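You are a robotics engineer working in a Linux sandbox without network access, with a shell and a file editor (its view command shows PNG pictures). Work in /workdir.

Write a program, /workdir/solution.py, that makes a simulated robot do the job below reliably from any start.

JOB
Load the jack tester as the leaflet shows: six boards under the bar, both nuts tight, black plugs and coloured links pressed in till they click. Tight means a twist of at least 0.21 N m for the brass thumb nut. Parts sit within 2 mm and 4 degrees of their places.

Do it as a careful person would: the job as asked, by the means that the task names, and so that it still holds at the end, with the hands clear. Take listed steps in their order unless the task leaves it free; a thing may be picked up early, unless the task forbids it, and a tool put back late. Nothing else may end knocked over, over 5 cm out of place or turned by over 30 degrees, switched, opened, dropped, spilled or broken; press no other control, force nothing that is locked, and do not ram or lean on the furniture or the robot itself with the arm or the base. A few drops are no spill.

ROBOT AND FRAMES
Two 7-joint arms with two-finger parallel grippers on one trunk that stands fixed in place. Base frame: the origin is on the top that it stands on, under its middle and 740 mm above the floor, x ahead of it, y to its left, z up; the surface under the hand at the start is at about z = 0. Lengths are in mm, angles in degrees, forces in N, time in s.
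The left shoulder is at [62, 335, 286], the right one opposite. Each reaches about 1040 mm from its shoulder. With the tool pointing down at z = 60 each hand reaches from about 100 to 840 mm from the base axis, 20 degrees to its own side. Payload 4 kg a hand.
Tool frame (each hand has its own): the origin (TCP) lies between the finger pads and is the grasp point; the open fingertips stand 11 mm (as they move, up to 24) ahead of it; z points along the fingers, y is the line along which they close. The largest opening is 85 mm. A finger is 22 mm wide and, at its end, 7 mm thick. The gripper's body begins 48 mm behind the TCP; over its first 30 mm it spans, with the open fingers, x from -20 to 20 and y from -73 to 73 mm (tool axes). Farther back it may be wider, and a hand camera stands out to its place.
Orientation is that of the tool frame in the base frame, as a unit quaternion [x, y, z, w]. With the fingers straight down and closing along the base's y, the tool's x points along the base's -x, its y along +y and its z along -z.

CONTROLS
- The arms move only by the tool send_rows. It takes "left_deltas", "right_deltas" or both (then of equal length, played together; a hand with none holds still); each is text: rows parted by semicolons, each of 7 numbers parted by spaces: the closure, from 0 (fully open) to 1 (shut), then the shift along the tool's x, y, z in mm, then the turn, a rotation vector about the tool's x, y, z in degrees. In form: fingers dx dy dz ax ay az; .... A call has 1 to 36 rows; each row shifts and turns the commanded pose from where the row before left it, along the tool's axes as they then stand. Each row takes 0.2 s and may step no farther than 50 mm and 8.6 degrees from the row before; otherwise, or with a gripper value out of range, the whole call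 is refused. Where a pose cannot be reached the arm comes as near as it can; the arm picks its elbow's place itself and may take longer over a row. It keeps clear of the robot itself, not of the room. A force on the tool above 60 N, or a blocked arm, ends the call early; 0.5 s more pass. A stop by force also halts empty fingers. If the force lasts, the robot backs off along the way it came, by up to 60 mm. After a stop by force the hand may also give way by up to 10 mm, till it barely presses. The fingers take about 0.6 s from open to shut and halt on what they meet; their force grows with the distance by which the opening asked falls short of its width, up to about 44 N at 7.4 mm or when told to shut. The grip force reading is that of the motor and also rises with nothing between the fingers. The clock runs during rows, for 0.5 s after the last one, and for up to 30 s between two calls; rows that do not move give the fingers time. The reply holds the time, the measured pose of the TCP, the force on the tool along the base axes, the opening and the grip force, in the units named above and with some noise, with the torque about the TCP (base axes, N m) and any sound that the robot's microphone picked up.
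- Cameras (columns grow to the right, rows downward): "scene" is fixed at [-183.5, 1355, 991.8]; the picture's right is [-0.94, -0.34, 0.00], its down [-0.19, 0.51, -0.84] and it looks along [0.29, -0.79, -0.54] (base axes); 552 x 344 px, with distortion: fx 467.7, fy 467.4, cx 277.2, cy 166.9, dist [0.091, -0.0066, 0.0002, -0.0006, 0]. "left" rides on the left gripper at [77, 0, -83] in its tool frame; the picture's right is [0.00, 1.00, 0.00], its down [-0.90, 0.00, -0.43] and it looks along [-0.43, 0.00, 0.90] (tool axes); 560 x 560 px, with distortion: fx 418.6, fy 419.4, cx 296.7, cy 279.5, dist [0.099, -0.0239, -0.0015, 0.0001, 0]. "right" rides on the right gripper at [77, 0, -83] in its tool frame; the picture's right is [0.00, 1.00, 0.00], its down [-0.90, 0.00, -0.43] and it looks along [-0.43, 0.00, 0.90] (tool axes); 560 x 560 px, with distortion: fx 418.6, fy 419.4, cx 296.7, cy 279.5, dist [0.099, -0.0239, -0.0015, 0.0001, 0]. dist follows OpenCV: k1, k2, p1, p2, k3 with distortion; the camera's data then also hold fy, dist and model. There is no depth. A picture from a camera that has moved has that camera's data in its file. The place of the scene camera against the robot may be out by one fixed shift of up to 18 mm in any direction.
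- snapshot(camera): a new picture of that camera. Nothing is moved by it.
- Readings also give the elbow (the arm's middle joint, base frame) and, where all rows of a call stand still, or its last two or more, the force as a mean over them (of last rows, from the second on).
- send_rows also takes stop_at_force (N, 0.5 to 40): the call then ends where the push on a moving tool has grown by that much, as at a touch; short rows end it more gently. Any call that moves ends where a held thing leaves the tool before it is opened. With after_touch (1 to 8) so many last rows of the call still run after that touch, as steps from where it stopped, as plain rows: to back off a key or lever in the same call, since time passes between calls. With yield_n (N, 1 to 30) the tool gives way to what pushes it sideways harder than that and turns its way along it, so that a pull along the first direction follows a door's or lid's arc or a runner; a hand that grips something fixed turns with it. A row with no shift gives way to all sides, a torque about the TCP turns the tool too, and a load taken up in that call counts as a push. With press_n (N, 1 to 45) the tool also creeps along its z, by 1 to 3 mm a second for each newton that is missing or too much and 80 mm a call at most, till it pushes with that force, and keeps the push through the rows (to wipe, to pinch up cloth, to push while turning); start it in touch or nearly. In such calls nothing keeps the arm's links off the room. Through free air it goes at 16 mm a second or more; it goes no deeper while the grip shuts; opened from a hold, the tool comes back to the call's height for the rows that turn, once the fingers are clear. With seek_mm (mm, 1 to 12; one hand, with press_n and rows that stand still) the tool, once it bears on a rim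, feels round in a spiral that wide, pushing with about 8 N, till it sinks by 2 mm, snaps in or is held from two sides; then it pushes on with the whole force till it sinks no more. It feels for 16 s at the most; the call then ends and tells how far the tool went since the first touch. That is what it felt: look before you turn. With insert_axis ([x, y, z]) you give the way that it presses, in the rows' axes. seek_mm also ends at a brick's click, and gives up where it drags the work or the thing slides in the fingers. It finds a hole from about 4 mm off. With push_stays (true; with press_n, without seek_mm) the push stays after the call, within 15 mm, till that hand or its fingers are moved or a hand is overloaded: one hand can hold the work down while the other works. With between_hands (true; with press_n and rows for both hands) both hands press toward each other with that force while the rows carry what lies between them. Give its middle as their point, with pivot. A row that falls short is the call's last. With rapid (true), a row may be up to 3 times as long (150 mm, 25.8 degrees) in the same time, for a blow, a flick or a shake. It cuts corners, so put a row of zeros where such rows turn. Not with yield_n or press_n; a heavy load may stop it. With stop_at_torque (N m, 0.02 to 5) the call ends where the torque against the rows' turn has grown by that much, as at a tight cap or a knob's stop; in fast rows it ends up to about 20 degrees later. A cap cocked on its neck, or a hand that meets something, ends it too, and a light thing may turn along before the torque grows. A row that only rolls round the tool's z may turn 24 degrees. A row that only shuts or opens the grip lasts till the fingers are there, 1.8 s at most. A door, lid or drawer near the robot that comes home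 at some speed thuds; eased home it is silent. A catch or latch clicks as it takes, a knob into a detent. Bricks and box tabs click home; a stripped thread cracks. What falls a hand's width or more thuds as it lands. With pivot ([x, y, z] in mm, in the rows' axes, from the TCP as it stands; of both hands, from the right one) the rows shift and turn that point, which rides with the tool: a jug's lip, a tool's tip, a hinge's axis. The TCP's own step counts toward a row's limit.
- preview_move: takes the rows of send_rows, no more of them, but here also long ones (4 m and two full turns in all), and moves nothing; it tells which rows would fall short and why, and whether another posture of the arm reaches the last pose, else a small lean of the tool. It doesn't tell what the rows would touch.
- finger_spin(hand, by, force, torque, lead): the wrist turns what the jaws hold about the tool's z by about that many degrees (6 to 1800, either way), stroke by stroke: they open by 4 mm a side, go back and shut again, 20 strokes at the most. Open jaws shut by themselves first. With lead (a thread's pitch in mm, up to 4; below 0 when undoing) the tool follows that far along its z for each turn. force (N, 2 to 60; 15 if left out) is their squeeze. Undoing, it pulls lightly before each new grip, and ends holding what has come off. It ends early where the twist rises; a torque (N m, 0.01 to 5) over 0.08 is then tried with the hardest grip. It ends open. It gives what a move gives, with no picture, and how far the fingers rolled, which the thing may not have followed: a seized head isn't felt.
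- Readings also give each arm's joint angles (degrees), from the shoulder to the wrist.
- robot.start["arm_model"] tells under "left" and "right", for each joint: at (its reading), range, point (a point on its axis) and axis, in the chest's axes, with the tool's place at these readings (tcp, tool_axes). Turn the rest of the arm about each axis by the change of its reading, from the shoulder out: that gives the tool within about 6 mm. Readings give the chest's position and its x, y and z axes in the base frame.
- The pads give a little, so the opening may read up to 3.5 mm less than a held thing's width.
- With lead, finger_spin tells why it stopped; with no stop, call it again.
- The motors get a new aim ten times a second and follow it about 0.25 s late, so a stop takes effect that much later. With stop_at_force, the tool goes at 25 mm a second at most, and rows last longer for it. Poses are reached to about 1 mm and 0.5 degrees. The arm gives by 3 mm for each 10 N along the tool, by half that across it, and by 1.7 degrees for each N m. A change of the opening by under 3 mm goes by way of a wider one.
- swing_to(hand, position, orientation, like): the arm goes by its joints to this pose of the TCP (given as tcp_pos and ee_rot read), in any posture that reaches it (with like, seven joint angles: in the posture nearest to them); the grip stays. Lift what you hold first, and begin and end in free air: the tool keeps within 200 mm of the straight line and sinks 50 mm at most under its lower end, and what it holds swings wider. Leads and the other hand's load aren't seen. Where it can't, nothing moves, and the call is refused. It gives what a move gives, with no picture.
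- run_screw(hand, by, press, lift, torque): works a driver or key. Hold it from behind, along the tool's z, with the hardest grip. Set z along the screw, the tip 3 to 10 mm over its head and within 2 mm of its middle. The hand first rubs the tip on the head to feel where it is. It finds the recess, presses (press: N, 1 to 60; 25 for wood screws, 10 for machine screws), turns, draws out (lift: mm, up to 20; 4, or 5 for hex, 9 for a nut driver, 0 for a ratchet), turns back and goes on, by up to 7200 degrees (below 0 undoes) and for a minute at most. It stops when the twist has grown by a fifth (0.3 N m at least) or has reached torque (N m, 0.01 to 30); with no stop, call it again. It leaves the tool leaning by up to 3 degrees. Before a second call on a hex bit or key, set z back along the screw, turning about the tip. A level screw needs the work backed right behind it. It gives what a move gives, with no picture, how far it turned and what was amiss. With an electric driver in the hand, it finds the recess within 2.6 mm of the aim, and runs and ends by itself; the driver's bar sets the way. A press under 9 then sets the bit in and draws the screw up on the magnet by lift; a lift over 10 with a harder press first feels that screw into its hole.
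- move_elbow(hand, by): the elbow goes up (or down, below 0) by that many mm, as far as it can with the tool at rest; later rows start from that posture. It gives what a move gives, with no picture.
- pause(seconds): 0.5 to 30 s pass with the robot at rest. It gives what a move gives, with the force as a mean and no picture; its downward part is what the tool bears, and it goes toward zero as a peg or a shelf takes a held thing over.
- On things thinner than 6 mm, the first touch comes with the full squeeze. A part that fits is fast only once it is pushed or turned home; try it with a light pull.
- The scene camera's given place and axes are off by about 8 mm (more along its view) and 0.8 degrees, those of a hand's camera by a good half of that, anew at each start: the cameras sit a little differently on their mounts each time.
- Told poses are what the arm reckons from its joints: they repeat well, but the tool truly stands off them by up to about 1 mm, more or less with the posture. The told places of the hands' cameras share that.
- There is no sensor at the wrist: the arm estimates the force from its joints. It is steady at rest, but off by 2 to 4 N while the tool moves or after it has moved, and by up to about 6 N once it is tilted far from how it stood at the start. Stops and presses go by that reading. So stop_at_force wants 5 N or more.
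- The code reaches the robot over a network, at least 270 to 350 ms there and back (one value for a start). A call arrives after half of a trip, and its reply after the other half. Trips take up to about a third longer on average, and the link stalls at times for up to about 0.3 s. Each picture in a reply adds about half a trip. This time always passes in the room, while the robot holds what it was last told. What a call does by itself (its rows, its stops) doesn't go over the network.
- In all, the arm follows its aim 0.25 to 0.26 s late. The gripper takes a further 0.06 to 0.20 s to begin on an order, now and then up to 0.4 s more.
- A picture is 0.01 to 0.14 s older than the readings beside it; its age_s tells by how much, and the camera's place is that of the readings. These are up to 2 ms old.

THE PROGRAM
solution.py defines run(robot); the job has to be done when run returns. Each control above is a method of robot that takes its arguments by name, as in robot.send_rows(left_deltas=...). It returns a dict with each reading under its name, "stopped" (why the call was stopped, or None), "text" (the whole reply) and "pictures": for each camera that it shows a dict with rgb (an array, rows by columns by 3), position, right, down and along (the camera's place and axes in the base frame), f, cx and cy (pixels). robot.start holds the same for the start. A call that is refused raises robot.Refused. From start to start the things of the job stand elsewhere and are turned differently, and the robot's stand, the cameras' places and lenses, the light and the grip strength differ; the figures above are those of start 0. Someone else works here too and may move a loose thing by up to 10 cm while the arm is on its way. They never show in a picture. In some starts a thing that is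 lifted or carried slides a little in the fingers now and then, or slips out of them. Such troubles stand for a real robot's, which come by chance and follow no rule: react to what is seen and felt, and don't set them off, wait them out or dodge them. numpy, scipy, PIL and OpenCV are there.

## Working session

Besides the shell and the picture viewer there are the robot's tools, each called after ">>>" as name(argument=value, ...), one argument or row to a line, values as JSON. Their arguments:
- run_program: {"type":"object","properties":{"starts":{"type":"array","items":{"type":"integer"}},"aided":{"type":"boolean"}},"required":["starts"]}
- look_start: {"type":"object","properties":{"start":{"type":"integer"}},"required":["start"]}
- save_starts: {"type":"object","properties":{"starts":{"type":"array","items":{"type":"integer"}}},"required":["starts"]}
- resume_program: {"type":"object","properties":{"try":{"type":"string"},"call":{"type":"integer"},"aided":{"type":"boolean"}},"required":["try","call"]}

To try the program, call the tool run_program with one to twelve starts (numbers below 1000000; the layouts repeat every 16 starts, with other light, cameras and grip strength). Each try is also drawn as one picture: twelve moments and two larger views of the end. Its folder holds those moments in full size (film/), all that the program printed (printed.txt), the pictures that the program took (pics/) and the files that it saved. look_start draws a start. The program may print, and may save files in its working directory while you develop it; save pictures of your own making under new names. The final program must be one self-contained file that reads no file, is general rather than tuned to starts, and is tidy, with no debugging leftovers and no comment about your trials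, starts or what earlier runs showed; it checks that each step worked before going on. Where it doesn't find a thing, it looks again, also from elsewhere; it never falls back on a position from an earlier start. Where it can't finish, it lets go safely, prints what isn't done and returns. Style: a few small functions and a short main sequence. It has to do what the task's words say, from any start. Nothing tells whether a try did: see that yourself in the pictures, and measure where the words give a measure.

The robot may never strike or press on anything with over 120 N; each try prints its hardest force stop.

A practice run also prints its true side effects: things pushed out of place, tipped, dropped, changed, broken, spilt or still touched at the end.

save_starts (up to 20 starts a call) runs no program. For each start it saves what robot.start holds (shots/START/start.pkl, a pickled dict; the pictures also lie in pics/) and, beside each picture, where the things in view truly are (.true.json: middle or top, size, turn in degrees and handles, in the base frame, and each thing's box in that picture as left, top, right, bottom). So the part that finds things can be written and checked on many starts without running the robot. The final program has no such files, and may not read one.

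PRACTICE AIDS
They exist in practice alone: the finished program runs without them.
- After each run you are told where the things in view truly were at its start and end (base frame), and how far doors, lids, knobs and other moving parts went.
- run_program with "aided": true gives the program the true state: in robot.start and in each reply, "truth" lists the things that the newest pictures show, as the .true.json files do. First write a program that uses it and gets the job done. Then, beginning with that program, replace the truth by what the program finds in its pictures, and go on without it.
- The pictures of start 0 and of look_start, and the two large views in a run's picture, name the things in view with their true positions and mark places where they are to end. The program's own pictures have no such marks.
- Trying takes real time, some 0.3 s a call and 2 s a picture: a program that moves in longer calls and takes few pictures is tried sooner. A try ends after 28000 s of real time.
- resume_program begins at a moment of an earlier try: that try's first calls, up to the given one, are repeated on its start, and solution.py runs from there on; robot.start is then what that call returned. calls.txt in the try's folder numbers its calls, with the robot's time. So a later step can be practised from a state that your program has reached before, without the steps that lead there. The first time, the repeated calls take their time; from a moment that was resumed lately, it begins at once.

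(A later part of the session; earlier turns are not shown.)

```bash
cd /workdir/dev/src; cat 50_parts.py 60_cell.py
```

```text
# ---------------------------------------------------------------- the loose parts

@dataclass(eq=False)
class Kind:
    """What is known beforehand about one sort of part. Directions and points are in the part's own frame."""
    name: str
    count: int
    shape: list
    colour: str  # its main colour, with the middle and the radius of that patch
    middle: tuple
    radius: float
    rests: list  # the directions that are up when it lies on a flat surface
    leans: np.ndarray  # other directions that may be up
    lays: list  # how it may be laid down: the direction that is up, how far off that it may be let go, and a cost
    round: bool = False
    pins: float = 0.0  # how deep it stands in the tray when upright

    @cached_property
    def solids(self):
        return [solid for solid in self.shape if (solid.high - solid.low).min() > 1]

    @cached_property
    def points(self):
        """Points all over its surface."""
        points = []
        for solid in self.solids:
            middle = solid.points.mean(0)
            cage = np.vstack([lattice(*zip(solid.low, solid.high), 7), (*middle[:2], solid.low[2])])
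            points += [cage + (middle - cage) * np.array([first_hits(p, middle[None], [solid])[0] for p in cage])]
        return np.vstack(points)

    @cached_property
    def sketches(self):
        """Its outline from each of the SIGHTS, cut down to the same number of points, and a weight for its length."""
        outlines = [outline(self.shape, 400 * sight, 2.0) for sight in SIGHTS]
        lengths = np.array([len(points) for points, _, _ in outlines])
        return [np.array([arrays[n][np.linspace(0, len(arrays[n]) - 1, 44).astype(int)] for arrays in outlines], kind)
                for n, kind in enumerate((np.float32, np.float32, int))] + [(lengths / lengths.max()) ** 0.2]

    @cached_property
    def attitudes(self):
        """The ways in which it may lie, each with its patch over the origin and its lowest point on z = 0."""
        poses = upright(np.vstack([self.rests, self.leans])) @ frame(-np.array(self.middle))
        poses[:, 2, 3] -= carry(poses, self.points)[..., 2].min(1)
        return combined(ROLLS, poses)


def leaning(angles, ways=1):
    return combined(turned(Z, np.arange(ways) * 360 / ways), turned(Y, np.array(angles)))[:, :3, 2]


SIGHTS = directions(160)
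TOPPLED = [(0, 0.56, -0.83), (0, -0.88, -0.46), (0.86, 0, -0.5), (-0.86, 0, -0.5)]  # a board on its jack and one edge
BOARD = Kind("board", 6, board_shape(), "white", (0, -5, 1.6), 16, [Z], np.vstack([leaning([20], 6), TOPPLED]), [(Z, 35, 0)])
BAR = Kind("bar", 1, bar_shape(), "hole", (0, 0, 4), 6, [Z], np.array([(0, y, 1) for y in (-1.2, -0.4, 0.4, 1.2)]),
           [(Z, 0, 0), (-Z, 0, 0)] + [(np.array(up), 0, 3) for up in product([0], (0.8, -0.8), (0.6, -0.6))])
NUT = Kind("nut", 2, nut_shape(), "brass", (0, 0, 0), 13, [Z, X, -Z], leaning([15, 30, 45, 60, 75, 120, 150]),
           [(Z, 30, 0), (X, 5, 6)], True)
PLUG = Kind("plug", 6, plug_shape(), "black", (0, 0, 9), 8, [Z, X], leaning([15, 30, 45, 60, 75, 105, 125]),
            [(X, 30, 0)], True, 13.5)
LINKS = [Kind(f"{colour} link", 1, link_shape(colour), colour, (0, 0, 7.4), 12, [Z, Y, -Z, X],
              np.array([up for up in directions(50) if up[1] > 0]),
              [(Y, 30, 0), (-Y, 30, 0), (X, 15, 0), (-X, 15, 0), (Z, 0, 0)], False, 15) for colour in SOCKET_YS]
KINDS = [BAR, BOARD, *LINKS, NUT, PLUG]


@dataclass(eq=False)
class Part:
    kind: Kind
    pose: np.ndarray
    score: float = 0.0  # the share of its outline that the pictures bear out
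    evidence: float = 0.0  # the same in mm, less what they contradict
    views: list = field(default_factory=list)  # the pictures that show it where it is now
    seated: bool = False

    @property
    def middle(self):
        return carry(self.pose, np.array([self.kind.middle]))[0]

    def solids(self):
        return placed(self.kind.solids, self.pose)

    def overlaps(self, other):
        core = carry(self.pose, 0.7 * self.kind.points + 0.3 * np.array(self.kind.middle))
        return clearance(carry(inv(other.pose), core), other.kind.solids, enough=0) < -1


def judged(kind, pose, views, cover):
    """A part in this pose, with what the pictures say to it."""
    borne, length, visible = np.array([agreement(kind.shape, pose, view, cover) for view in views]).T
    return Part(kind, pose, borne.sum() / max(length.sum(), 1) * ramp(visible.sum(), 0.1, 0.7),
                borne.sum() - 0.45 * length.sum(), [view for view, share in zip(views, visible) if share > 0.3])


def rough_scores(kind, poses, view, margin):
    """How well a part in each of many poses would explain the picture."""
    sights = (unit(np.einsum("nij,ni->nj", poses[:, :3, :3], view.eye - poses[:, :3, 3])) @ SIGHTS.T).argmax(1)
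    points, normals, colours, weights = kind.sketches
    inner, outer = (view.sample(view.project((points + step * normals)[sights], poses)) for step in (-margin, margin))
    colours = colours[sights]
    contrast = np.einsum("npc,npc->np", inner - outer, CHANNELS[colours]) / (inner[..., 1] + outer[..., 1] + 30)
    return np.mean(view.likeness(inner, colours) * (0.15 + ramp(contrast, 0.02, 0.2)), 1) * weights[sights]


def climb(kind, poses, views, freedom):
    """Poses improved by small random steps, the best first, and their scores. Freedom scales shifts and turns."""
    random, swing = np.random.default_rng(0), min(1, 25 / np.ptp(kind.points[:, 0]))
    for shift, turn, margin in ((1.2, 7, 1.8), (0.6, 4, 1.2)):
        steps = random.normal(size=(30 * len(poses), 6)) * freedom
        poses = moved(np.repeat(poses, 30, 0), shift * steps[:, :3], turn * swing * steps[:, 3:])
        scores = np.mean([rough_scores(kind, poses, view, margin) for view in views], 0).reshape(-1, 30)
        poses, scores = poses[scores.argmax(1) + 30 * np.arange(len(scores))], scores.max(1)
    return poses[np.argsort(-scores)], -np.sort(-scores)


def search(kind, poses, views):
    """The few best poses near first guesses that were made for the first view, the likeliest of them first."""
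    def likeliest(poses, count):
        return poses[np.argsort(-sum(rough_scores(kind, poses, view, 2.5) for view in views))[:count]]

    free, origins = poses[:120], poses[:120, :3, 3]
    if len(views) > 1:
        free = np.concatenate([moved(free, views[0].slid(origins, origins[:, 2] + up) - origins) for up in range(-8, 29, 4)])
    free, scores = climb(kind, likeliest(free, 20), views, np.ones(6))
    best = []
    for pose in free[scores > max(0.33, 0.85 * scores[0])]:
        if all(norm(pose[:3, 3] - other[:3, 3]) > 5 or angle_between(pose[:3, 2], other[:3, 2]) > 15 for other in best):
            best.append(pose)
    flats = [climb(kind, likeliest(poses[poses[:, 2, :3] @ up > 0.999][:100], 6), views, np.array([1.5, 1.5, 0, 0, 0, 1]))
             for up in kind.rests if best]
    return best[:2] + [flat[0] for flat, flat_scores in flats if flat_scores[0] > max(0.33, 0.6 * scores[0])]


def plan_view(view, middle, extent, step):
    """A level square grid of points round a middle, and their colours in the picture."""
    ticks = np.arange(-extent, extent, step)
    grid = np.stack(np.meshgrid(middle[0] + ticks, middle[1] + ticks, middle[2]), -1)[:, :, 0]
    return grid, view.sample(view.project(grid.astype(np.float32)))


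def patches(kind, view, middle, extent):
    """Points level with the middle that lie in line with blobs of a kind's main colour, the clearest first."""
    grid, samples = plan_view(view, middle, extent + 3 * kind.radius, kind.radius / 4)
    colour = COLOURS.index(kind.colour)
    contrast = cv2.morphologyEx(samples @ CHANNELS[colour], cv2.MORPH_TOPHAT, np.ones((13, 13))) / (samples[..., 1] + 15)
    like = view.likeness(samples, colour) * (0.3 + 0.7 * ramp(contrast, 0.08, 0.3))
    blobs = cv2.GaussianBlur(like, (0, 0), 2.2) - cv2.GaussianBlur(like, (0, 0), 5.5)
    peaks = (blobs > 0.15) & (blobs == cv2.dilate(blobs, np.ones((9, 9))))
    points = grid[peaks][np.argsort(-blobs[peaks])]
    return points[np.abs(points - middle).max(1) < extent]


def long_edges(view, middle, extent):
    """The ends of the long straight edges in a picture, as points level with the middle."""
    grid, samples = plan_view(view, middle, extent, 1.5)
    lines = cv2.createLineSegmentDetector().detect(np.uint8(samples[..., 0].clip(0, 255)))[0]
    ends = grid[0, 0] + 1.5 * np.reshape([] if lines is None else lines, (-1, 2, 2)) @ np.eye(2, 3)
    return ends[np.abs(norm(ends[:, 1] - ends[:, 0], axis=1) - 240) < 110]


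def guesses(kind, view, foot, sunk):
    """Poses of a part whose patch is in line with a point of the surface that it lies on."""
    poses = combined(frame(foot + lattice((-1, 1), (-1, 1), (0, 0), 1) * kind.radius * 0.28), kind.attitudes)
    poses[poses[:, 2, 2] > 0.999, 2, 3] -= sunk
    heights = carry(poses, np.array([kind.middle]))[:, 0, 2]
    return moved(poses, (view.slid(foot, heights) - foot) * (1, 1, 0))


def bar_guesses(holes, edges):
    """Poses of the bar that put two of its holes on two of these points, or one of its corners on an edge's end."""
    def along(a, b):
        return frame(a, np.degrees(np.arctan2(*(b - a)[1::-1])) * Z)

    poses = []
    for a, b in combinations(holes, 2):
        pitches = round(norm(b - a) / 40)
        if 1 <= pitches <= 3 and abs(norm(b - a) / pitches - 40) < 4:
            poses += [along((a + b) / 2, b) @ frame((20 * pitches - x, 0, -8)) for x in JACK_YS[:-pitches]]
    for a, b in edges:
        poses += list(combined([along(a, b), along(b, a)], frame(lattice((156, 156), (-15, 15), (-8, -8), 3))))
    return combined(poses, BAR.attitudes[:len(BAR.leans) + 1])


class Scene:
    """What is known of the bench, and how it is found in pictures."""

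    def __init__(self, robot_body):
        self.robot_body = self.standing = robot_body
        self.fixtures = []
        self.leaflets = [easel(420, (-1500, 1500)), box((690, 900), (-1500, 1500), (0, 1500))]
        self.tester = None
        self.parts = []

    def set_tester(self, tester):
        self.tester, self.fixtures = tester, placed(fixture_shapes(), tester)
        self.standing = self.robot_body + placed(neighbour_shapes(), tester)
        self.leaflets = [easel(160, (-1000, 350)).at(tester)]

    def loose(self, kind=None):
        return [part for part in self.parts if not part.seated and kind in (part.kind, None)]

    def supports(self, without=None):
        seated = [solid for part in self.parts if part.seated and part is not without for solid in part.solids()]
        return [BENCH] + self.fixtures + seated

    def cover(self, without=None):
        return self.supports(without) + self.standing + self.leaflets

    def obstacles(self, without=None):
        loose = [solid for part in self.parts if not part.seated and part is not without for solid in part.solids()]
        return self.cover(without) + loose

    def is_over(self, fixture, point):
        return fixture.distance(carry(inv(self.tester), point[None])[0] * (1, 1, 0) + Z) < 0

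    def way_out(self, part):
        """The way to the nearest hole for a plug that stands jammed in the tray beside the holes, else zero."""
        ways = TRAY_HOLES - carry(inv(self.tester) @ part.pose, np.array([(0, 0, -8)]))
        x, y, z = ways[norm(ways, axis=1).argmin()]
        jammed = part.kind is PLUG and part.pose[2, 2] > 0.97 and abs(x) > 2.5 and abs(y) < 4 and abs(z) < 5
        return jammed * np.sign(x) * self.tester[:3, 0]

    def fit_leaflets(self, views):
        sheet = box((0, 297), (-210, 210), (-0.5, 0), "paper").at(turned(Y, -62))
        points, normals = rim(sheet, np.array([-300, 0, 500]), 30)
        self.leaflets = []
        for y, spare in ((0, easel(170, (-300, 320))), (-650, easel(205, (-950, -385)))):
            poses = self.tester @ frame(lattice((150, 270), (y - 160, y + 160), (0, 0), 7))
            scores = sum((view.likeness(view.sample(view.project(points - side * 7 * normals, poses)), COLOURS.index("paper"))
                          * side).sum(1) for view in views for side in (1, -1))
            pose = fit([sheet], poses[scores.argmax()], views, self.standing, (30, 30, 0.01, 0.01, 0.01, 5), reach=8)
            self.leaflets.append(easel(0, (-212, 212)).at(pose) if scores.max() > 5 else spare.at(self.tester))

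    def feet(self, view, points):
        """Where the lines of sight through these points meet a surface on which a part could lie."""
        if not len(points):
            return points
        feet = view.eye + (points - view.eye) * np.minimum(first_hits(view.eye, points, self.supports()).min(1), 9)[:, None]
        x, y, _ = carry(inv(self.tester), feet).T
        return feet[view.shows(feet, self.standing + self.leaflets) & (x > -345) & (x < 425) & (y > -690) & (y < 615)]

    def flattened(self, part, within=12, depth=3):
        """The pose in which a part would lie flat on the surface under it, if that is about how it lies."""
        ups = np.vstack([part.kind.rests, np.negative(part.kind.rests)]) @ part.pose[:3, :3].T
        if part.kind.round and abs(part.pose[2, 2]) < 0.5:
            ups = (Z - part.pose[2, 2] * part.pose[:3, 2])[None]
        up = ups[ups[:, 2].argmax()]
        pose = frame(part.middle) @ upright(up) @ frame(-part.middle) @ part.pose
        drops = np.arange(-3, depth, 0.1)
        poses = moved(pose, np.outer(-drops, Z))
        points = part.kind.points
        if pose[2, 2] > 0.99 and self.is_over(TRAY, part.middle):
            points = points[points[:, 2] > points[:, 2].min() + part.kind.pins - 0.1]
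        touching = clearance(carry(poses, points), self.supports(), enough=1) < 0.05
        return poses[touching.argmax()] if angle_between(up, Z) < within and touching.argmax() else None

    def refined(self, kind, poses, views, reach=2.0):
        """The part that explains the pictures best, starting from these poses."""
        cover, slack = self.cover(), (20, 20, 10 if len(views) > 1 else 1, 15, 15, 30)
        parts = [judged(kind, fit(kind.shape, pose, views, cover, slack, reach=reach), views, cover) for pose in poses]
        best = max(parts, key=lambda part: part.evidence, default=None)
        if not best or best.score < 0.45:
            return None
        pose = self.flattened(best)
        if pose is not None:
            flat = judged(kind, fit(kind.shape, pose, views, cover, (9, 9, 0.01, 0.01, 0.01, 30), reach=1.5), views, cover)
            return flat if flat.score > best.score - 0.04 else best
        return best

    def explains(self, view, point):
        """Whether a part that is well borne out lies in line with this point."""
        sure = [part for part in self.parts if part.seated or (part.score > 0.7 and len(part.views) > 1)]
        near = point + lattice((-4, 4), (-4, 4), (0, 0), 8)
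        return bool(sure) and hidden(view.eye, 2 * near - view.eye, [solid for part in sure for solid in part.solids()]).any()

    def admit(self, part):
        """Add a part to those known, unless a better one is in its place. Of too many of a kind the least sure goes."""
        if part and part.score > 0.52:
            rivals = [other for other in self.parts if other.overlaps(part) or part.overlaps(other)]
            if all(not other.seated and other.evidence < part.evidence for other in rivals):
                self.parts = [other for other in self.parts if other not in rivals] + [part]
            if sum(other.kind is part.kind for other in self.parts) > part.kind.count:
                self.parts.remove(min(self.loose(part.kind), key=lambda other: other.evidence))

    def loose_kinds(self):
        return [kind for kind in KINDS if sum(part.seated and part.kind is kind for part in self.parts) < kind.count]

    def find_parts(self, views, middle=None, extent=380, kinds=None):
        """Look for parts not yet known in pictures taken at about the same time."""
        for kind, view in product(kinds or self.loose_kinds(), views):
            centre = view.on_level((280, 250), 12)[0] if middle is None else view.slid(middle, 12)
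            if kind is BAR:
                holes, edges = patches(kind, view, centre, extent + 100), long_edges(view, centre, extent + 150)
                screens = self.standing + self.leaflets + self.fixtures[:1]
                poses = bar_guesses(holes[view.shows(holes, screens[:-1])][:50], edges[view.shows(edges.mean(1), screens)])
                self.admit(len(poses) and self.examine(kind, poses, view, views))
                continue
            for foot in self.feet(view, patches(kind, view, centre, extent)):
                if not self.explains(view, foot):
                    poses = guesses(kind, view, foot, kind.pins * self.is_over(TRAY, foot))
                    self.admit(self.examine(kind, poses, view, views))

    def examine(self, kind, poses, view, views):
        """The part that these guesses from one picture lead to, if any."""
        cover = self.cover()
        scores = rough_scores(kind, poses, view, 2.5)
        if scores.max() < 0.4:
            return None
        poses = poses[np.argsort(-scores)]
        body = carry(poses[0], kind.points[::5]) + 3 * Z
        worth = {other: other.shows(body, cover).mean() for other in views if other is not view}
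        others = sorted((other for other in worth if worth[other] > 0.4), key=lambda other: -worth[other] * other.merit(body[0]))
        views = [view] + others[:2]
        return self.refined(kind, search(kind, poses, views), views)

    def review(self, views, middle, extent, kinds=None):
        """Bring the list of parts round a place up to date."""
        for part in self.loose():
            if part in self.parts and clearance(middle[None], part.solids(), enough=extent) < extent:
                now = judged(part.kind, part.pose, views, self.obstacles(part))
                if len(now.views) > 1:
                    self.parts.remove(part)
                    self.admit(self.refined(part.kind, [part.pose], views, 3))
        self.find_parts(views, middle, extent, kinds)
# ---------------------------------------------------------------- moving about the bench

def raised(chain, joints, height):
    """The posture with the hand lifted by about that much."""
    lifted = chain.like(joints, moved(chain.forward(joints)[0], height * Z))
    if np.isfinite(chain.strain(lifted)) and np.abs(lifted - joints).max() < 60:
        return lifted
    return joints - np.eye(7)[1] * chain.signs[1] * height / 6


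def waypoints(arm, start, goal, scattered):
    """Postures that a route may lead through: the two ends, some above and behind them, recent and random ones."""
    chain, stops = arm.chain, [start, goal] + arm.trail[-10:] * bool(scattered)
    for end in (start, goal):
        back = chain.like(end, chain.forward(end)[0] @ frame(-70 * Z))
        lifted = [raised(chain, end, height) for height in (45, 100, 170, 260)]
        tucked = np.r_[end[0], np.array([-18, 0, 105, 0, 93]) * chain.signs[1:6], end[6]]
        stops += lifted + [back, tucked, np.where(np.isin(np.arange(7), (1, 3)), arm.parked, lifted[1])]
    random = np.random.default_rng(scattered)
    between = start + (goal - start) * random.choice((0, 0.5, 1), (scattered, 1))
    spread = random.normal((0, -20, 0, -10, 0, 0, 0), (35, 20, 25, 25, 25, 30, 30), (scattered, 7))
    stops = np.vstack([stops, between + spread * random.uniform(0.2, 1.3, (scattered, 1))])
    return stops[np.r_[True, True, np.isfinite(chain.strain(stops[2:]))]]


class Cell(Scene):
    """The robot and what is known of the bench."""

    def __init__(self, robot):
        readings = dict(robot.start)
        self.robot = robot
        self.arms = [Arm(robot, side, readings) for side in ("left", "right")]
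        self.tried_grips = []
        super().__init__(MAST + BEHIND + [solid for arm in self.arms for solid in arm.column])

    def other(self, arm):
        return self.arms[arm is self.arms[0]]

    def room(self, arm, joints, gap, solids, enough=25.0):
        """The clearance of the arm, its hand and its load in each posture."""
        tools = arm.chain.forward(joints)[0]
        gaps = np.minimum(hand_clearance(tools, gap, solids, enough),
                          clearance(arm.chain.balls(joints), solids, Chain.RADII, enough))
        if arm.load:
            points = carry(tools @ arm.load.in_hand, arm.load.part.kind.points)
            gaps = np.minimum(gaps, clearance(points, solids, 0, enough))
        return gaps

    def route(self, arm, goal, solids):
        """The postures of a short way to the goal that keeps clear of the solids, or None."""
        ends = np.array([arm.joints, goal])
        at_ends = self.room(arm, ends, arm.gap, solids)

        def is_free(a, b):
            path = np.linspace(a, b, int(np.abs(b - a).max() / 2.5) + 2)
            wanted = np.minimum(20, (at_ends - 1.5 + 0.6 * np.abs(path[:, None] - ends).max(-1)).min(1))
            return all((self.room(arm, path[n::4], arm.gap, solids) > wanted[n::4]).all() for n in range(min(4, len(path))))

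        for scattered in (0, 60) if at_ends[1] > 0 else ():
            stops = waypoints(arm, *ends, scattered)
            stops = np.vstack([ends, stops[2:][self.room(arm, stops[2:], arm.gap, solids) > 20]])
            lengths, checked = np.abs((stops[:, None] - stops) * (1.5, 1.5, 1, 1, 1, 1, 0.7)).max(-1) + 25, set()
            while len(checked) < 300:
                total, onward = dijkstra(lengths, indices=1, return_predecessors=True)
                if np.isinf(total[0]):
                    break
                way = [0]
                while way[-1] != 1:
                    a, b = way[-1], onward[way[-1]]
                    fresh = (a, b) not in checked
                    checked.add((a, b))
                    if fresh and not is_free(stops[a], stops[b]):
                        lengths[a, b] = lengths[b, a] = np.inf
                        break
                    way.append(b)
                else:
                    return stops[way[1:]]
        return None

    def travel(self, arm, goal, make_way=True):
        """Take the arm through free air to a posture; the other arm gives way if it has to and holds nothing."""
        other, solids = self.other(arm), self.obstacles(arm.load and arm.load.part)
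        if make_way and not other.load:
            if self.room(arm, np.linspace(arm.joints, goal, 12)[2:], arm.gap, other.solids(other.joints), 50).min() < 50:
                self.park(other)
        stops = self.route(arm, goal, solids + other.solids(other.joints))
        if stops is None and make_way and not other.load:
            self.park(other)
            stops = self.route(arm, goal, solids + other.solids(other.joints))
        if stops is None:
            raise NoWay(f"no free way for the {arm.side} arm")
        for stop in stops:
            arm.trail.append(arm.joints)
            arm.swing(arm.joints, stop)

    def park(self, arm):
        goal = np.r_[arm.parked[:6], np.clip(arm.joints[6], -150, 150)]
        if arm.joints[5] * goal[5] < 0:
            goal[4:6] = np.copysign(155, arm.joints[4]), -goal[5]
        if np.abs(goal - arm.joints).max() > 30:
            with suppress(NoWay):
                self.travel(arm, goal, make_way=False)

    def snap(self, arm):
        picture = self.robot.snapshot(camera=arm.side)["pictures"][arm.side]
        return View(picture, arm.told, arm, arm.gap, self.other(arm).silhouette())

    def snap_both(self):
        return [self.snap(arm) for arm in self.arms]

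    def anchored(self, view):
        """A picture of the tester, with the camera's place corrected by where it shows the nest."""
        cover = [solid for part in self.parts for solid in part.solids()]
        seen = fit(nest_shape(), self.tester, [view], cover, (0.6, 0.6, 0.3, 0.02, 0.02, 0.1), reach=2)
        view.told = inv(view.arm.correction) @ self.tester @ inv(seen) @ view.tool
        return view

    def look(self, target, distance, slant=20, arms=None, apart=(), drawback=lambda sights: 0):
        """Picture a place from about that distance and slant, and not from where the `apart` views were."""
        sights = combined(turned(Z, np.arange(0, 360, 30)), turned(Y, 180 - np.arange(10, 61, 10)))
        cost = np.abs(angle_between(sights[:, :3, 2], -Z) - slant) / 12 + drawback(sights[:, :3, 2])
        for view in apart:
            cost += np.maximum(0, 45 - angle_between(sights[:, :3, 2], target - view.eye)) / 5
        aims, cost = combined(sights, turned(Z, np.arange(0, 360, 45))), np.repeat(cost, 8)
        busy = [solid for arm in self.arms if arm.load for solid in arm.solids(arm.joints)]
        solids, options = self.obstacles(), []
        for arm, stretch in product(arms or self.arms, (1, 1.3, 1.7)):
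            tools = frame(target) @ aims @ frame(-distance * stretch * Z) @ inv(arm.mount)
            joints = arm.chain.inverse(tools, SWIVELS[:6], FLIPS[:6])
            total = arm.chain.strain(joints) + np.nan_to_num(norm(joints - arm.joints, axis=-1)) / 100
            for n, k in enumerate(total.argmin(1)):
                options.append((total[n, k] + cost[n] + 5 * (stretch - 1), arm, joints[n, k], tools[n]))
        tries = 0
        for total, arm, joints, tool in sorted(options, key=lambda option: option[0])[:400]:
            if not np.isfinite(total) or tool[2, 3] < 85 or self.room(arm, joints[None], OPEN, busy, 60)[0] < 60:
                continue
            in_sight = first_hits((tool @ arm.mount)[:3, 3], target[None], self.standing + self.fixtures).min() > 0.97
            if in_sight and tries < 6 and self.room(arm, joints[None], OPEN, solids)[0] > 22:
                tries += 1
                with suppress(NoWay):
                    self.travel(arm, joints)
                    return self.snap(arm)
        raise NoWay("no place to look from")
```

```bash
cd /workdir/dev/src; cat 65_look.py 70_plan.py
```

```text
# ---------------------------------------------------------------- finding things

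def tester_in(view):
    """The tester's frame, roughly, if the picture shows its whole nest."""
    nest, (red, _, blue) = nest_shape(), np.moveaxis(np.log(view.rgb + np.float32(6)), -1, 0)
    for level in (0.5, 0.3, 0.15):
        for contour in cv2.findContours(np.uint8(red - blue > level), cv2.RETR_LIST, cv2.CHAIN_APPROX_SIMPLE)[0]:
            if cv2.contourArea(contour) < 2000:
                continue
            middle, size, yaw = cv2.minAreaRect(view.on_level(contour, DECK + 2)[:, :2].astype(np.float32))
            if abs(max(size) - 253) < 20 and abs(min(size) - 62) < 10:
                poses = combined(frame((*middle, 0), (yaw + 90 * (size[0] > size[1])) * Z), HALF_TURN,
                                 frame(lattice((26, 26), (-16, 16), (0, 0), 8)))
                poses = [fit(nest, pose, [view], [], (20, 20, 0.01, 0.01, 0.01, 5), reach=5) for pose in poses]
                best = max(poses, key=lambda pose: agreement(nest, pose, view, [])[0])
                borne, length, _ = agreement(nest[-6:], fit(nest, best, [view], [], (9, 9, 20, 1, 1, 2)), view, [])
                if borne > 0.25 * length:
                    return best
    return None


def find_tester(cell):
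    here = np.mean([arm.tool[1, 3] for arm in cell.arms])
    for slant, y in product((20, 40), (here, 0, 250, 500, -250, -500)):
        with suppress(Setback):
            tester = tester_in(cell.look(np.array([300, y, DECK]), 480, slant))
            if tester is not None:
                return tester
    raise Setback("the tester is not in sight")


def learn_camera(cell, arm, guess):
    """Calibrate one camera. Returns where it finds the tester, and its pictures."""
    target = carry(guess, np.array([(-10, 0, 45)]))[0]
    for slant in (30, 40, 20):
        views = []
        for _ in range(3):
            views.append(cell.look(target, 240, slant, [arm], views))
        for shift in (0 * Y, -9 * Y, 9 * Y, -7 * X, 7 * X):
            arm.mount = CAMERA
            tester = calibrate(arm, views, moved(guess, shift))
            borne, length, _ = np.sum([agreement(nest_shape(), tester, view, []) for view in views], 0)
            if borne > 0.7 * length:
                return tester, views
    raise Setback(f"the {arm.side} camera could not be calibrated")


def learn_station(cell):
    """Find the tester, calibrate both cameras on it and map what stands round it. Returns the pictures."""
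    cell.set_tester(find_tester(cell))
    views, found = [], []
    for arm in cell.arms:
        tester, own = learn_camera(cell, arm, found[0] if found else cell.tester)
        views += own
        found.append(tester)
    shift, turn = offset(np.eye(4), moved(found[0], *np.divide(offset(*found), 2)))
    cell.set_tester(frame(shift * (1, 1, 0), turn * Z))
    for arm, tester in zip(cell.arms, found):
        arm.correction = cell.tester @ inv(tester)
    cell.fit_leaflets(views)
    return views


def survey(cell, views):
    """Picture the whole work area and list the parts on it."""
    for x, y in ((130, -360), (-180, -360), (-180, -120), (110, -120), (110, 130), (-180, 130), (-160, 380), (110, 380)):
        with suppress(Setback):
            views.append(cell.look(carry(cell.tester, np.array([(x, y, 45)]))[0], 380, 20))
    cell.fit_leaflets(views)
    cell.find_parts(views[::-1])


def look_round(cell, place, distance, extent, slant=30, kinds=None):
    """Look at a place from two sides and update what is known of the parts round it. Returns the pictures."""
    views = []
    for _ in range(2):
        views.append(cell.look(place, distance, slant, apart=views))
    cell.review(views, place, extent, kinds)
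    return views


def hunting_grounds(cell, kind):
    """Places all over the bench, those near a kind's holder first, with a slant for each of three rounds."""
    holder = {BOARD: (0, 260, 0), BAR: (140, 0, 0)}.get(kind, (0, -260, 0))
    places = np.array(list(product((-270, -130, 0, 130, 250), range(-540, 541, 180), [45.0])))
    return product((30, 50, 10), carry(cell.tester, places[np.argsort(norm(places - holder, axis=1))]))


def hunt(cell, kind, grounds):
    """Go on searching the bench from close by till a loose part of this kind is known."""
    while not cell.loose(kind):
        slant, place = next(grounds, (None, None))
        if slant is None:
            raise Setback(f"no loose {kind.name} is in sight")
        with suppress(Setback):
            look_round(cell, place, 260, 140, slant, [kind])


def inspect(cell, part):
    """The part as a close look finds it now; if it is not where it was, it is sought round there."""
    place, (distance, extent) = part.middle, (260, 190) if part.kind is BAR else (170, 90)
    place[2] = 10 + 100 * (1 - first_hits(place * (1, 1, 0) + 100 * Z, place[None] * (1, 1, 0), cell.supports(part)).min())
    part.score, part.evidence = 0, -np.inf
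    try:
        views = look_round(cell, place, distance, extent)
    finally:
        cell.parts = [other for other in cell.parts if other is not part]
    near = [other for other in cell.loose(part.kind) if norm(other.middle - place) < 55 and set(views) & set(other.views)]
    if not near:
        look_round(cell, place, 300, 170, 20)
        raise Setback(f"no {part.kind.name} is where one was expected")
    return min(near, key=lambda other: norm(other.middle - place))


def watch_load(cell, arm):
    """Pictures of a held part: by its own hand's camera and, if there is room, by the other hand's from the side."""
    part, views = arm.load.part, [cell.snap(arm)]
    points = carry(part.pose, part.kind.points[::1 + len(part.kind.points) // 150])
    distance, hand = 300 if part.kind is BAR else 220, arm.silhouette()

    def drawback(sights):
        unseen = np.array([hidden(part.middle - distance * sight, points, hand).mean() for sight in sights])
        return 8 * unseen + 5 * np.maximum(0, 0.6 - np.abs(sights @ arm.tool[:3, 1]))

    with suppress(NoWay):
        views.append(cell.look(part.middle, distance, 55, [cell.other(arm)], views, drawback))
    return [cell.anchored(view) for view in views]


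def measure_load(cell, arm, views):
    """Find how the part now sits between the fingers: it may have slid or swung, or not have squared up."""
    grip, kind, cover = arm.load, arm.load.part.kind, cell.cover()
    play = 0.5 + norm(offset(np.eye(4), grip.askew)[1])
    pinch = frame((tip_reach(grip.hold.width) - 6) * Z)
    slips = list(pinch @ turned(Y, np.array([0, -7, 7, -15, 15, -28, 28])) @ inv(pinch)) + list(frame([4 * X, -4 * X, 4 * Z]))
    found = [judged(kind, fit(kind.shape, arm.tool @ slip @ grip.in_hand, views, cover,
                              (0.6, 0.3, 0.6, play, 2, play + 4 * (kind is BOARD)), arm.tool[:3, :3], 2.5), views, cover)
             for slip in slips + [inv(grip.askew)] * bool(play > 1)]
    best = max(found, key=lambda part: part.score + 0.08 * (part is found[0]))
    if best.score > 0.3:
        grip.in_hand = inv(arm.tool) @ best.pose
    return best
# ---------------------------------------------------------------- planning grips

HOVER = 70.0
MOST_LEAN = 66.0
ALL_TILTS = np.arange(-165, 181, 15)
SKEWS = list(product((0, -6, 6, -11, 11), (0, -12, 12, -24, 24), (0, -12, 12, -24, 24)))  # shift, lean and twist of a grip


class Hold:
    """A pair of faces that a part can be gripped by.

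    In each of the frames the fingers close along y and reach down to z = 0. The face is given by its
    ranges of x and z there; `share` is how much of it the pads cover in a good grip.
    """

    def __init__(self, frames, width, face, share, tilts, cost=0.0):
        tilts = np.array(tilts)
        height = 11 * (np.abs(np.sin(np.radians(tilts))) + np.abs(np.cos(np.radians(tilts))))
        tools = frame(np.outer(height, Z)) @ turned(Y, 180 + tilts) @ frame((11 - tip_reach(width)) * Z)
        self.tools = combined(frames, tools)
        self.faces = np.repeat(carry(frames, lattice(face[0], (0, 0), face[1], 2)), len(tilts), 0)
        self.width, self.share, self.cost = width, share, cost

    def firmness(self, tools, faces):
        x, _, z = np.moveaxis(carry(inv(tools), faces), -1, 0)
        depth = np.minimum(11 - np.abs(x), tip_reach(self.width) - z)
        return np.minimum(1, ramp(depth, 0.5, 3).mean(-1) / self.share)


@lru_cache(maxsize=None)
def holds_of(kind):
    """Those that cost 5 or more are only good for laying the part down elsewhere."""
    sideways, endways = turned(Z, 90), turned(X, 90)
    if kind is BOARD:
        return [Hold(combined(frame((0, 8, 10.9)), ROLLS), 11, ((0, 0), (0, 7)), 0.65, [0, -15, 15, -30, 30]),
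                Hold(combined(frame((0, 4, -9)), sideways, HALF_TURN), 30, ((-17, 17), (10, 10)), 0.4, ALL_TILTS, 5)]
    if kind is BAR:
        frames = combined(turned(X, np.array([0, 180])), frame([(x, 0, -6) for x in (0, -20, 20)]), HALF_TURN)
        return [Hold(frames, 26, ((-20, 20), (2, 10)), 0.3, [0, -15, 15, -30, 30]),
                Hold(combined(HALF_TURN, endways, frame(-4 * Z), HALF_TURN), 8, ((-20, 20), (0, 17)), 0.3, [0, -30, 30], 5)]
    if kind is NUT:
        return [Hold(combined(frame(-3 * Z), ROLLS), 28, ((0, 0), (1, 10)), 0.7, ALL_TILTS),
                Hold(combined(ROLLS, endways, frame(-6 * Z), HALF_TURN), 15, ((-6, 6), (0, 12)), 0.5, [0], 5)]
    if kind is PLUG:
        return [Hold(combined(frame(-5 * Z), ROLLS), 13, ((0, 0), (-2, 24)), 0.5, ALL_TILTS),
                Hold(combined(ROLLS, endways, frame(-5 * Z), HALF_TURN), 43, ((0, 0), (5, 5)), 1, [0], 6)]
    return [Hold(HALF_TURN, 13, ((-12, 12), (0, 19)), 0.4, ALL_TILTS),
            Hold(combined(sideways, HALF_TURN), 33, ((-2, 2), (0, 19)), 0.5, ALL_TILTS, 1),
            Hold(combined(HALF_TURN, endways, frame(-5 * Z), HALF_TURN), 39, ((-8, 8), (5, 5)), 1, [0], 6)]


@dataclass(eq=False)
class Seat:
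    """Where a part belongs: its equally good poses there, and how high above them it is lined up."""
    kind: Kind
    poses: np.ndarray
    height: float
    lean: float  # how far from upright the hand may be as it puts the part in
    part: Part = None

    def misfit(self, pose):
        """How far a pose is off the seat: sideways, in height and in angle."""
        shift = pose[:3, 3] - self.poses[0, :3, 3]
        axes = [2] if self.kind.round else [0, 2]
        angles = np.max([angle_between(self.poses[:, :3, n], pose[:3, n]) for n in axes], 0)
        return np.array([norm(shift[:2]), abs(shift[2]), angles.min()])


def leaflet_steps(tester):
    """The seats, step by step in the leaflet's order."""
    def at(x, y, z, yaw, *turns):
        return combined(tester @ frame((x, y, z), yaw * Z), *turns)

    return [[Seat(BOARD, at(JACK_X - 8, y, DECK, -90), 9, 32) for y in JACK_YS],
            [Seat(BAR, at(JACK_X, 0, DECK + 14, 90, HALF_TURN, turned(X, np.array([0, 180]))), 23, 32)],
            [Seat(NUT, at(JACK_X, y, DECK + 25.5, 0, ROLLS), 14, 6) for y in STUD_YS],
            [Seat(PLUG, at(JACK_X, y, DECK + 26.5, 0, ROLLS), 17, MOST_LEAN) for y in JACK_YS],
            [Seat(link, at(SOCKET_X, SOCKET_YS[link.colour], DECK + 6.5, 90, HALF_TURN), 19, MOST_LEAN) for link in LINKS]]


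@dataclass(eq=False)
class Grip:
    part: Part
    cost: float
    tool: np.ndarray
    in_hand: np.ndarray  # the part's pose in the tool frame once the fingers have squared it up
    askew: np.ndarray  # how it moves in the tool frame as they do
    hold: Hold
    gap: float
    arm: Arm = None
    joints: np.ndarray = None  # the posture in which the hand hovers before it


def levelled(part):
    """The part's pose, a round one rolled about its own axis till its y axis is level."""
    roll = np.degrees(np.arctan2(part.pose[2, 1], part.pose[2, 0])) if part.kind.round else 0
    return part.pose @ turned(Z, roll)


def skew_cost(skew):
    return round(np.abs(skew) @ (1 / 6, 1 / 12, 1 / 12))


def free_grips(part, solids, skew=(0, 0, 0), spare=1.2):
    """The grips on a part that leave the hand some room to spare, each as deep as it can be."""
    pose, grips, (shift, lean, twist) = levelled(part), [], skew
    for hold, margin in product(holds_of(part.kind), (5, 2)):
        gap = hold.width + 2 * margin + abs(twist) / 2.5 + abs(lean) / 6
        pinch = frame((tip_reach(hold.width) - 5) * Z)
        askew = pinch @ frame(turn=(lean, 0, twist)) @ inv(pinch)
        tools, faces = pose @ hold.tools @ frame(shift * X) @ askew, carry(pose, hold.faces)
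        closing = frame((tip_reach(hold.width) - tip_reach(gap)) * Z)
        fine = (tools[:, 2, 2] < -0.42) & (np.abs(tools[:, 2, 1]) < 0.8)
        tools, faces = tools[fine], faces[fine]
        room = np.full(len(tools), -np.inf)
        for least_lift in (0, 0, 1.5, 2, 3, 3, 0):
            tight = (room < spare) & (hold.firmness(tools, faces) > 0.35)
            room[tight] = hand_clearance(tools[tight] @ closing, gap, solids, 4)
            tight &= room < spare
            ups = unit(Z - tools[tight, 2, 1, None] * tools[tight, :3, 1])
            tools[tight, :3, 3] += ups * np.maximum(spare + 0.1 - room[tight], least_lift)[:, None]
        firmness = hold.firmness(tools, faces)
        fine = (room >= spare) & (firmness > 0.35)
        tools, firmness = tools[fine], firmness[fine]
        way = np.array([hand_clearance(tools @ frame(-back * Z), gap, solids, 8) for back in (6, 15, 30, 50, HOVER)])
        cost = (hold.cost + skew_cost(skew) + 3 * (1 - firmness) + (5 - margin) / 4 + (8 - way.mean(0)) / 3
                + 5 * np.abs(tools[:, 2, 1]) + 2 * (1 + tools[:, 2, 2])
                + np.maximum(0, norm(tools[:, :2, 3] - pose[:2, 3], axis=1) - 15) / 15)
        grips += [Grip(part, cost[n], tools[n], askew @ inv(tools[n]) @ part.pose, askew, hold, gap)
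                  for n in np.flatnonzero(way.min(0) >= spare)]
    return grips


def best_posture(arm, starts, ends, solids, like):
    """For straight strokes: the cheapest posture at the start of each that keeps the arm clear, and its cost."""
    joints, cost = arm.chain.stroke_strain(starts, ends)
    cost = cost + np.nan_to_num(norm(joints - like, axis=-1)) / 150
    possible = np.isfinite(cost)
    postures = np.stack([joints[possible], arm.chain.inverse(ends)[possible]])
    room = clearance(arm.chain.balls(postures), solids, Chain.RADII, 30).min(0)
    cost[possible] += np.where(room < 8, np.inf, (30 - room) / 15)
    pick = np.arange(len(cost)), cost.argmin(1)
    return joints[pick], cost[pick]


def reachable(cell, grips, solids):
    """The grips that an arm can make, the cheapest first; those like one that was tried before cost more."""
    options, tools = [], np.array([grip.tool for grip in grips]).reshape(-1, 4, 4)
    for arm in cell.arms if grips else []:
        joints, cost = best_posture(arm, tools @ frame(-HOVER * Z), tools, solids, arm.joints)
        for tried_by, tried in cell.tried_grips:
            apart, alike = norm((tools - tried)[:, :3, 3], axis=1), np.abs(tools[:, :3, 1] @ tried[:3, 1]) > 0.97
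            cost += 3 * alike * (apart < 5) + (tried_by is arm) * (apart < 30)
        options += [replace(grip, cost=grip.cost + cost[n], arm=arm, joints=joints[n])
                    for n, grip in enumerate(grips) if np.isfinite(cost[n])]
    return sorted(options, key=lambda grip: grip.cost)


def placings(grip, poses, height, lean, solids):
    """The ways to lower a part, so gripped, into one of these poses: cost, pose and the posture above it."""
    tools, gap = poses @ inv(grip.in_hand), grip.hold.width + 8
    tools = tools[angle_between(tools[:, :3, 2], -Z) < lean]
    room = np.minimum(hand_clearance(tools, gap, solids, 8), hand_clearance(tools @ frame(-30 * Z), gap, solids, 8))
    tools, room = tools[room > 0.8], room[room > 0.8]
    if not len(tools):
        return []
    joints, cost = best_posture(grip.arm, moved(tools, (height + 20) * Z), tools, solids, grip.joints)
    cost += (8 - room) / 8 + 3 * (1 + tools[:, 2, 2]) - tools[:, 2, 0]
    return [(cost[n], tools[n] @ grip.in_hand, joints[n]) for n in np.argsort(cost) if np.isfinite(cost[n])]


def seatings(grip, seat, solids):
    return placings(grip, seat.poses, seat.height, seat.lean, solids) if grip.hold.cost < 5 else []


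def direct_grip(grips, seat, solids):
    """Which of these grips takes a part to its seat best, or None."""
    grips = [grip for grip in grips if grip.part.kind is seat.kind
             and angle_between((seat.poses @ inv(grip.in_hand))[:, :3, 2], -Z).min() < seat.lean]
    best, least = None, np.inf
    for n, grip in enumerate(grips[:80]):
        if grip.cost > least or (best and n > 25):
            break
        for cost, _, _ in seatings(grip, seat, solids)[:1]:
            if grip.cost + cost < least:
                best, least = grip, grip.cost + cost
    return best


def laying(kind, in_hand):
    """How to turn a held part to lay it on the bench, and the cost of what is then left to do."""
    options, back = [], -in_hand[2, :3]
    for up, tipping, cost in kind.lays + [(back, 0, 20)]:
        if kind.round and up[2] == 0:
            up = unit(back * (1, 1, 0) + 1e-6 * X)
        lean = angle_between(up, back)
        excess = max(0, lean - MOST_LEAN + 5)
        if excess <= tipping:
            up = turned(unit(np.cross(up, back)), excess)[:3, :3] @ up
            options.append((cost + lean / 40 + excess / 10 + 3 * abs(in_hand[1, :3] @ up), upright(up)))
    return min(options, key=lambda option: option[0])


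def plan_grip(cell, part, seat, skewness=0, spare=1.2):
    """The best grip on a part, askew only if it has to be, and whether it will do for seating the part."""
    solids, way, grips = cell.obstacles(part), cell.way_out(part), []
    for level in range(skewness + 1):
        fresh = [grip for skew in SKEWS if skew_cost(skew) == level for grip in free_grips(part, solids, skew, spare)
                 if norm(np.cross(grip.tool[:3, 1], way)) < 0.2]
        grips = sorted(grips + reachable(cell, fresh, solids), key=lambda grip: grip.cost)
        if grips and grips[0].cost < 9 + level:
            break
    direct = direct_grip(grips, seat, solids)
    if direct and direct.cost < grips[0].cost + 6:
        return direct, True
    return min(grips, key=lambda grip: grip.cost + laying(part.kind, grip.in_hand)[0], default=None), False


def layings(cell, grip, seat):
    """Placings of a held part on the bare bench: first those from which it can go straight to its seat."""
    part, second_best = grip.part, []
    solids, attitude = cell.obstacles(part), laying(part.kind, grip.in_hand)[1]
    points, radii = hand_balls(grip.hold.width + 8)
    lowest = min(carry(attitude, part.kind.points)[:, 2].min(),
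                 (carry(attitude @ inv(grip.in_hand), points)[:, 2] - radii).min() - 1)
    spots = carry(cell.tester, np.array(list(product(range(-200, 261, 20), range(-560, 561, 20), [3.0]))))
    room = clearance(spots[:, None], [solid for solid in solids if solid is not BENCH], enough=75)
    worth = room / 10 - norm(spots - grip.arm.tool[:3, 3], axis=1) / 200 - 4 * ramp(spots[:, 0], 200, 80)
    for _, tried in cell.tried_grips[-4:-1]:
        worth -= 3 * (norm(spots - tried[:3, 3], axis=1) < 60)
    for _ in range(16):
        spot = spots[worth.argmax()]
        worth[norm(spots - spot, axis=1) < 70] = -np.inf
        ways = placings(grip, combined(frame((*spot[:2], -lowest)), ROLLS[::2], attitude), 25, MOST_LEAN, solids)
        ways = [way for way in ways if clearance(carry(way[1], part.kind.points) + Z, solids) > 0]
        second_best += ways[:1]
        for way in ways:
            laid = Part(part.kind, cell.flattened(Part(part.kind, way[1]), 60, 20))
            if part.kind is not seat.kind or (
                    laid.pose is not None and direct_grip(reachable(cell, free_grips(laid, solids), solids), seat, solids)):
                yield way
                break
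    yield from second_best
```

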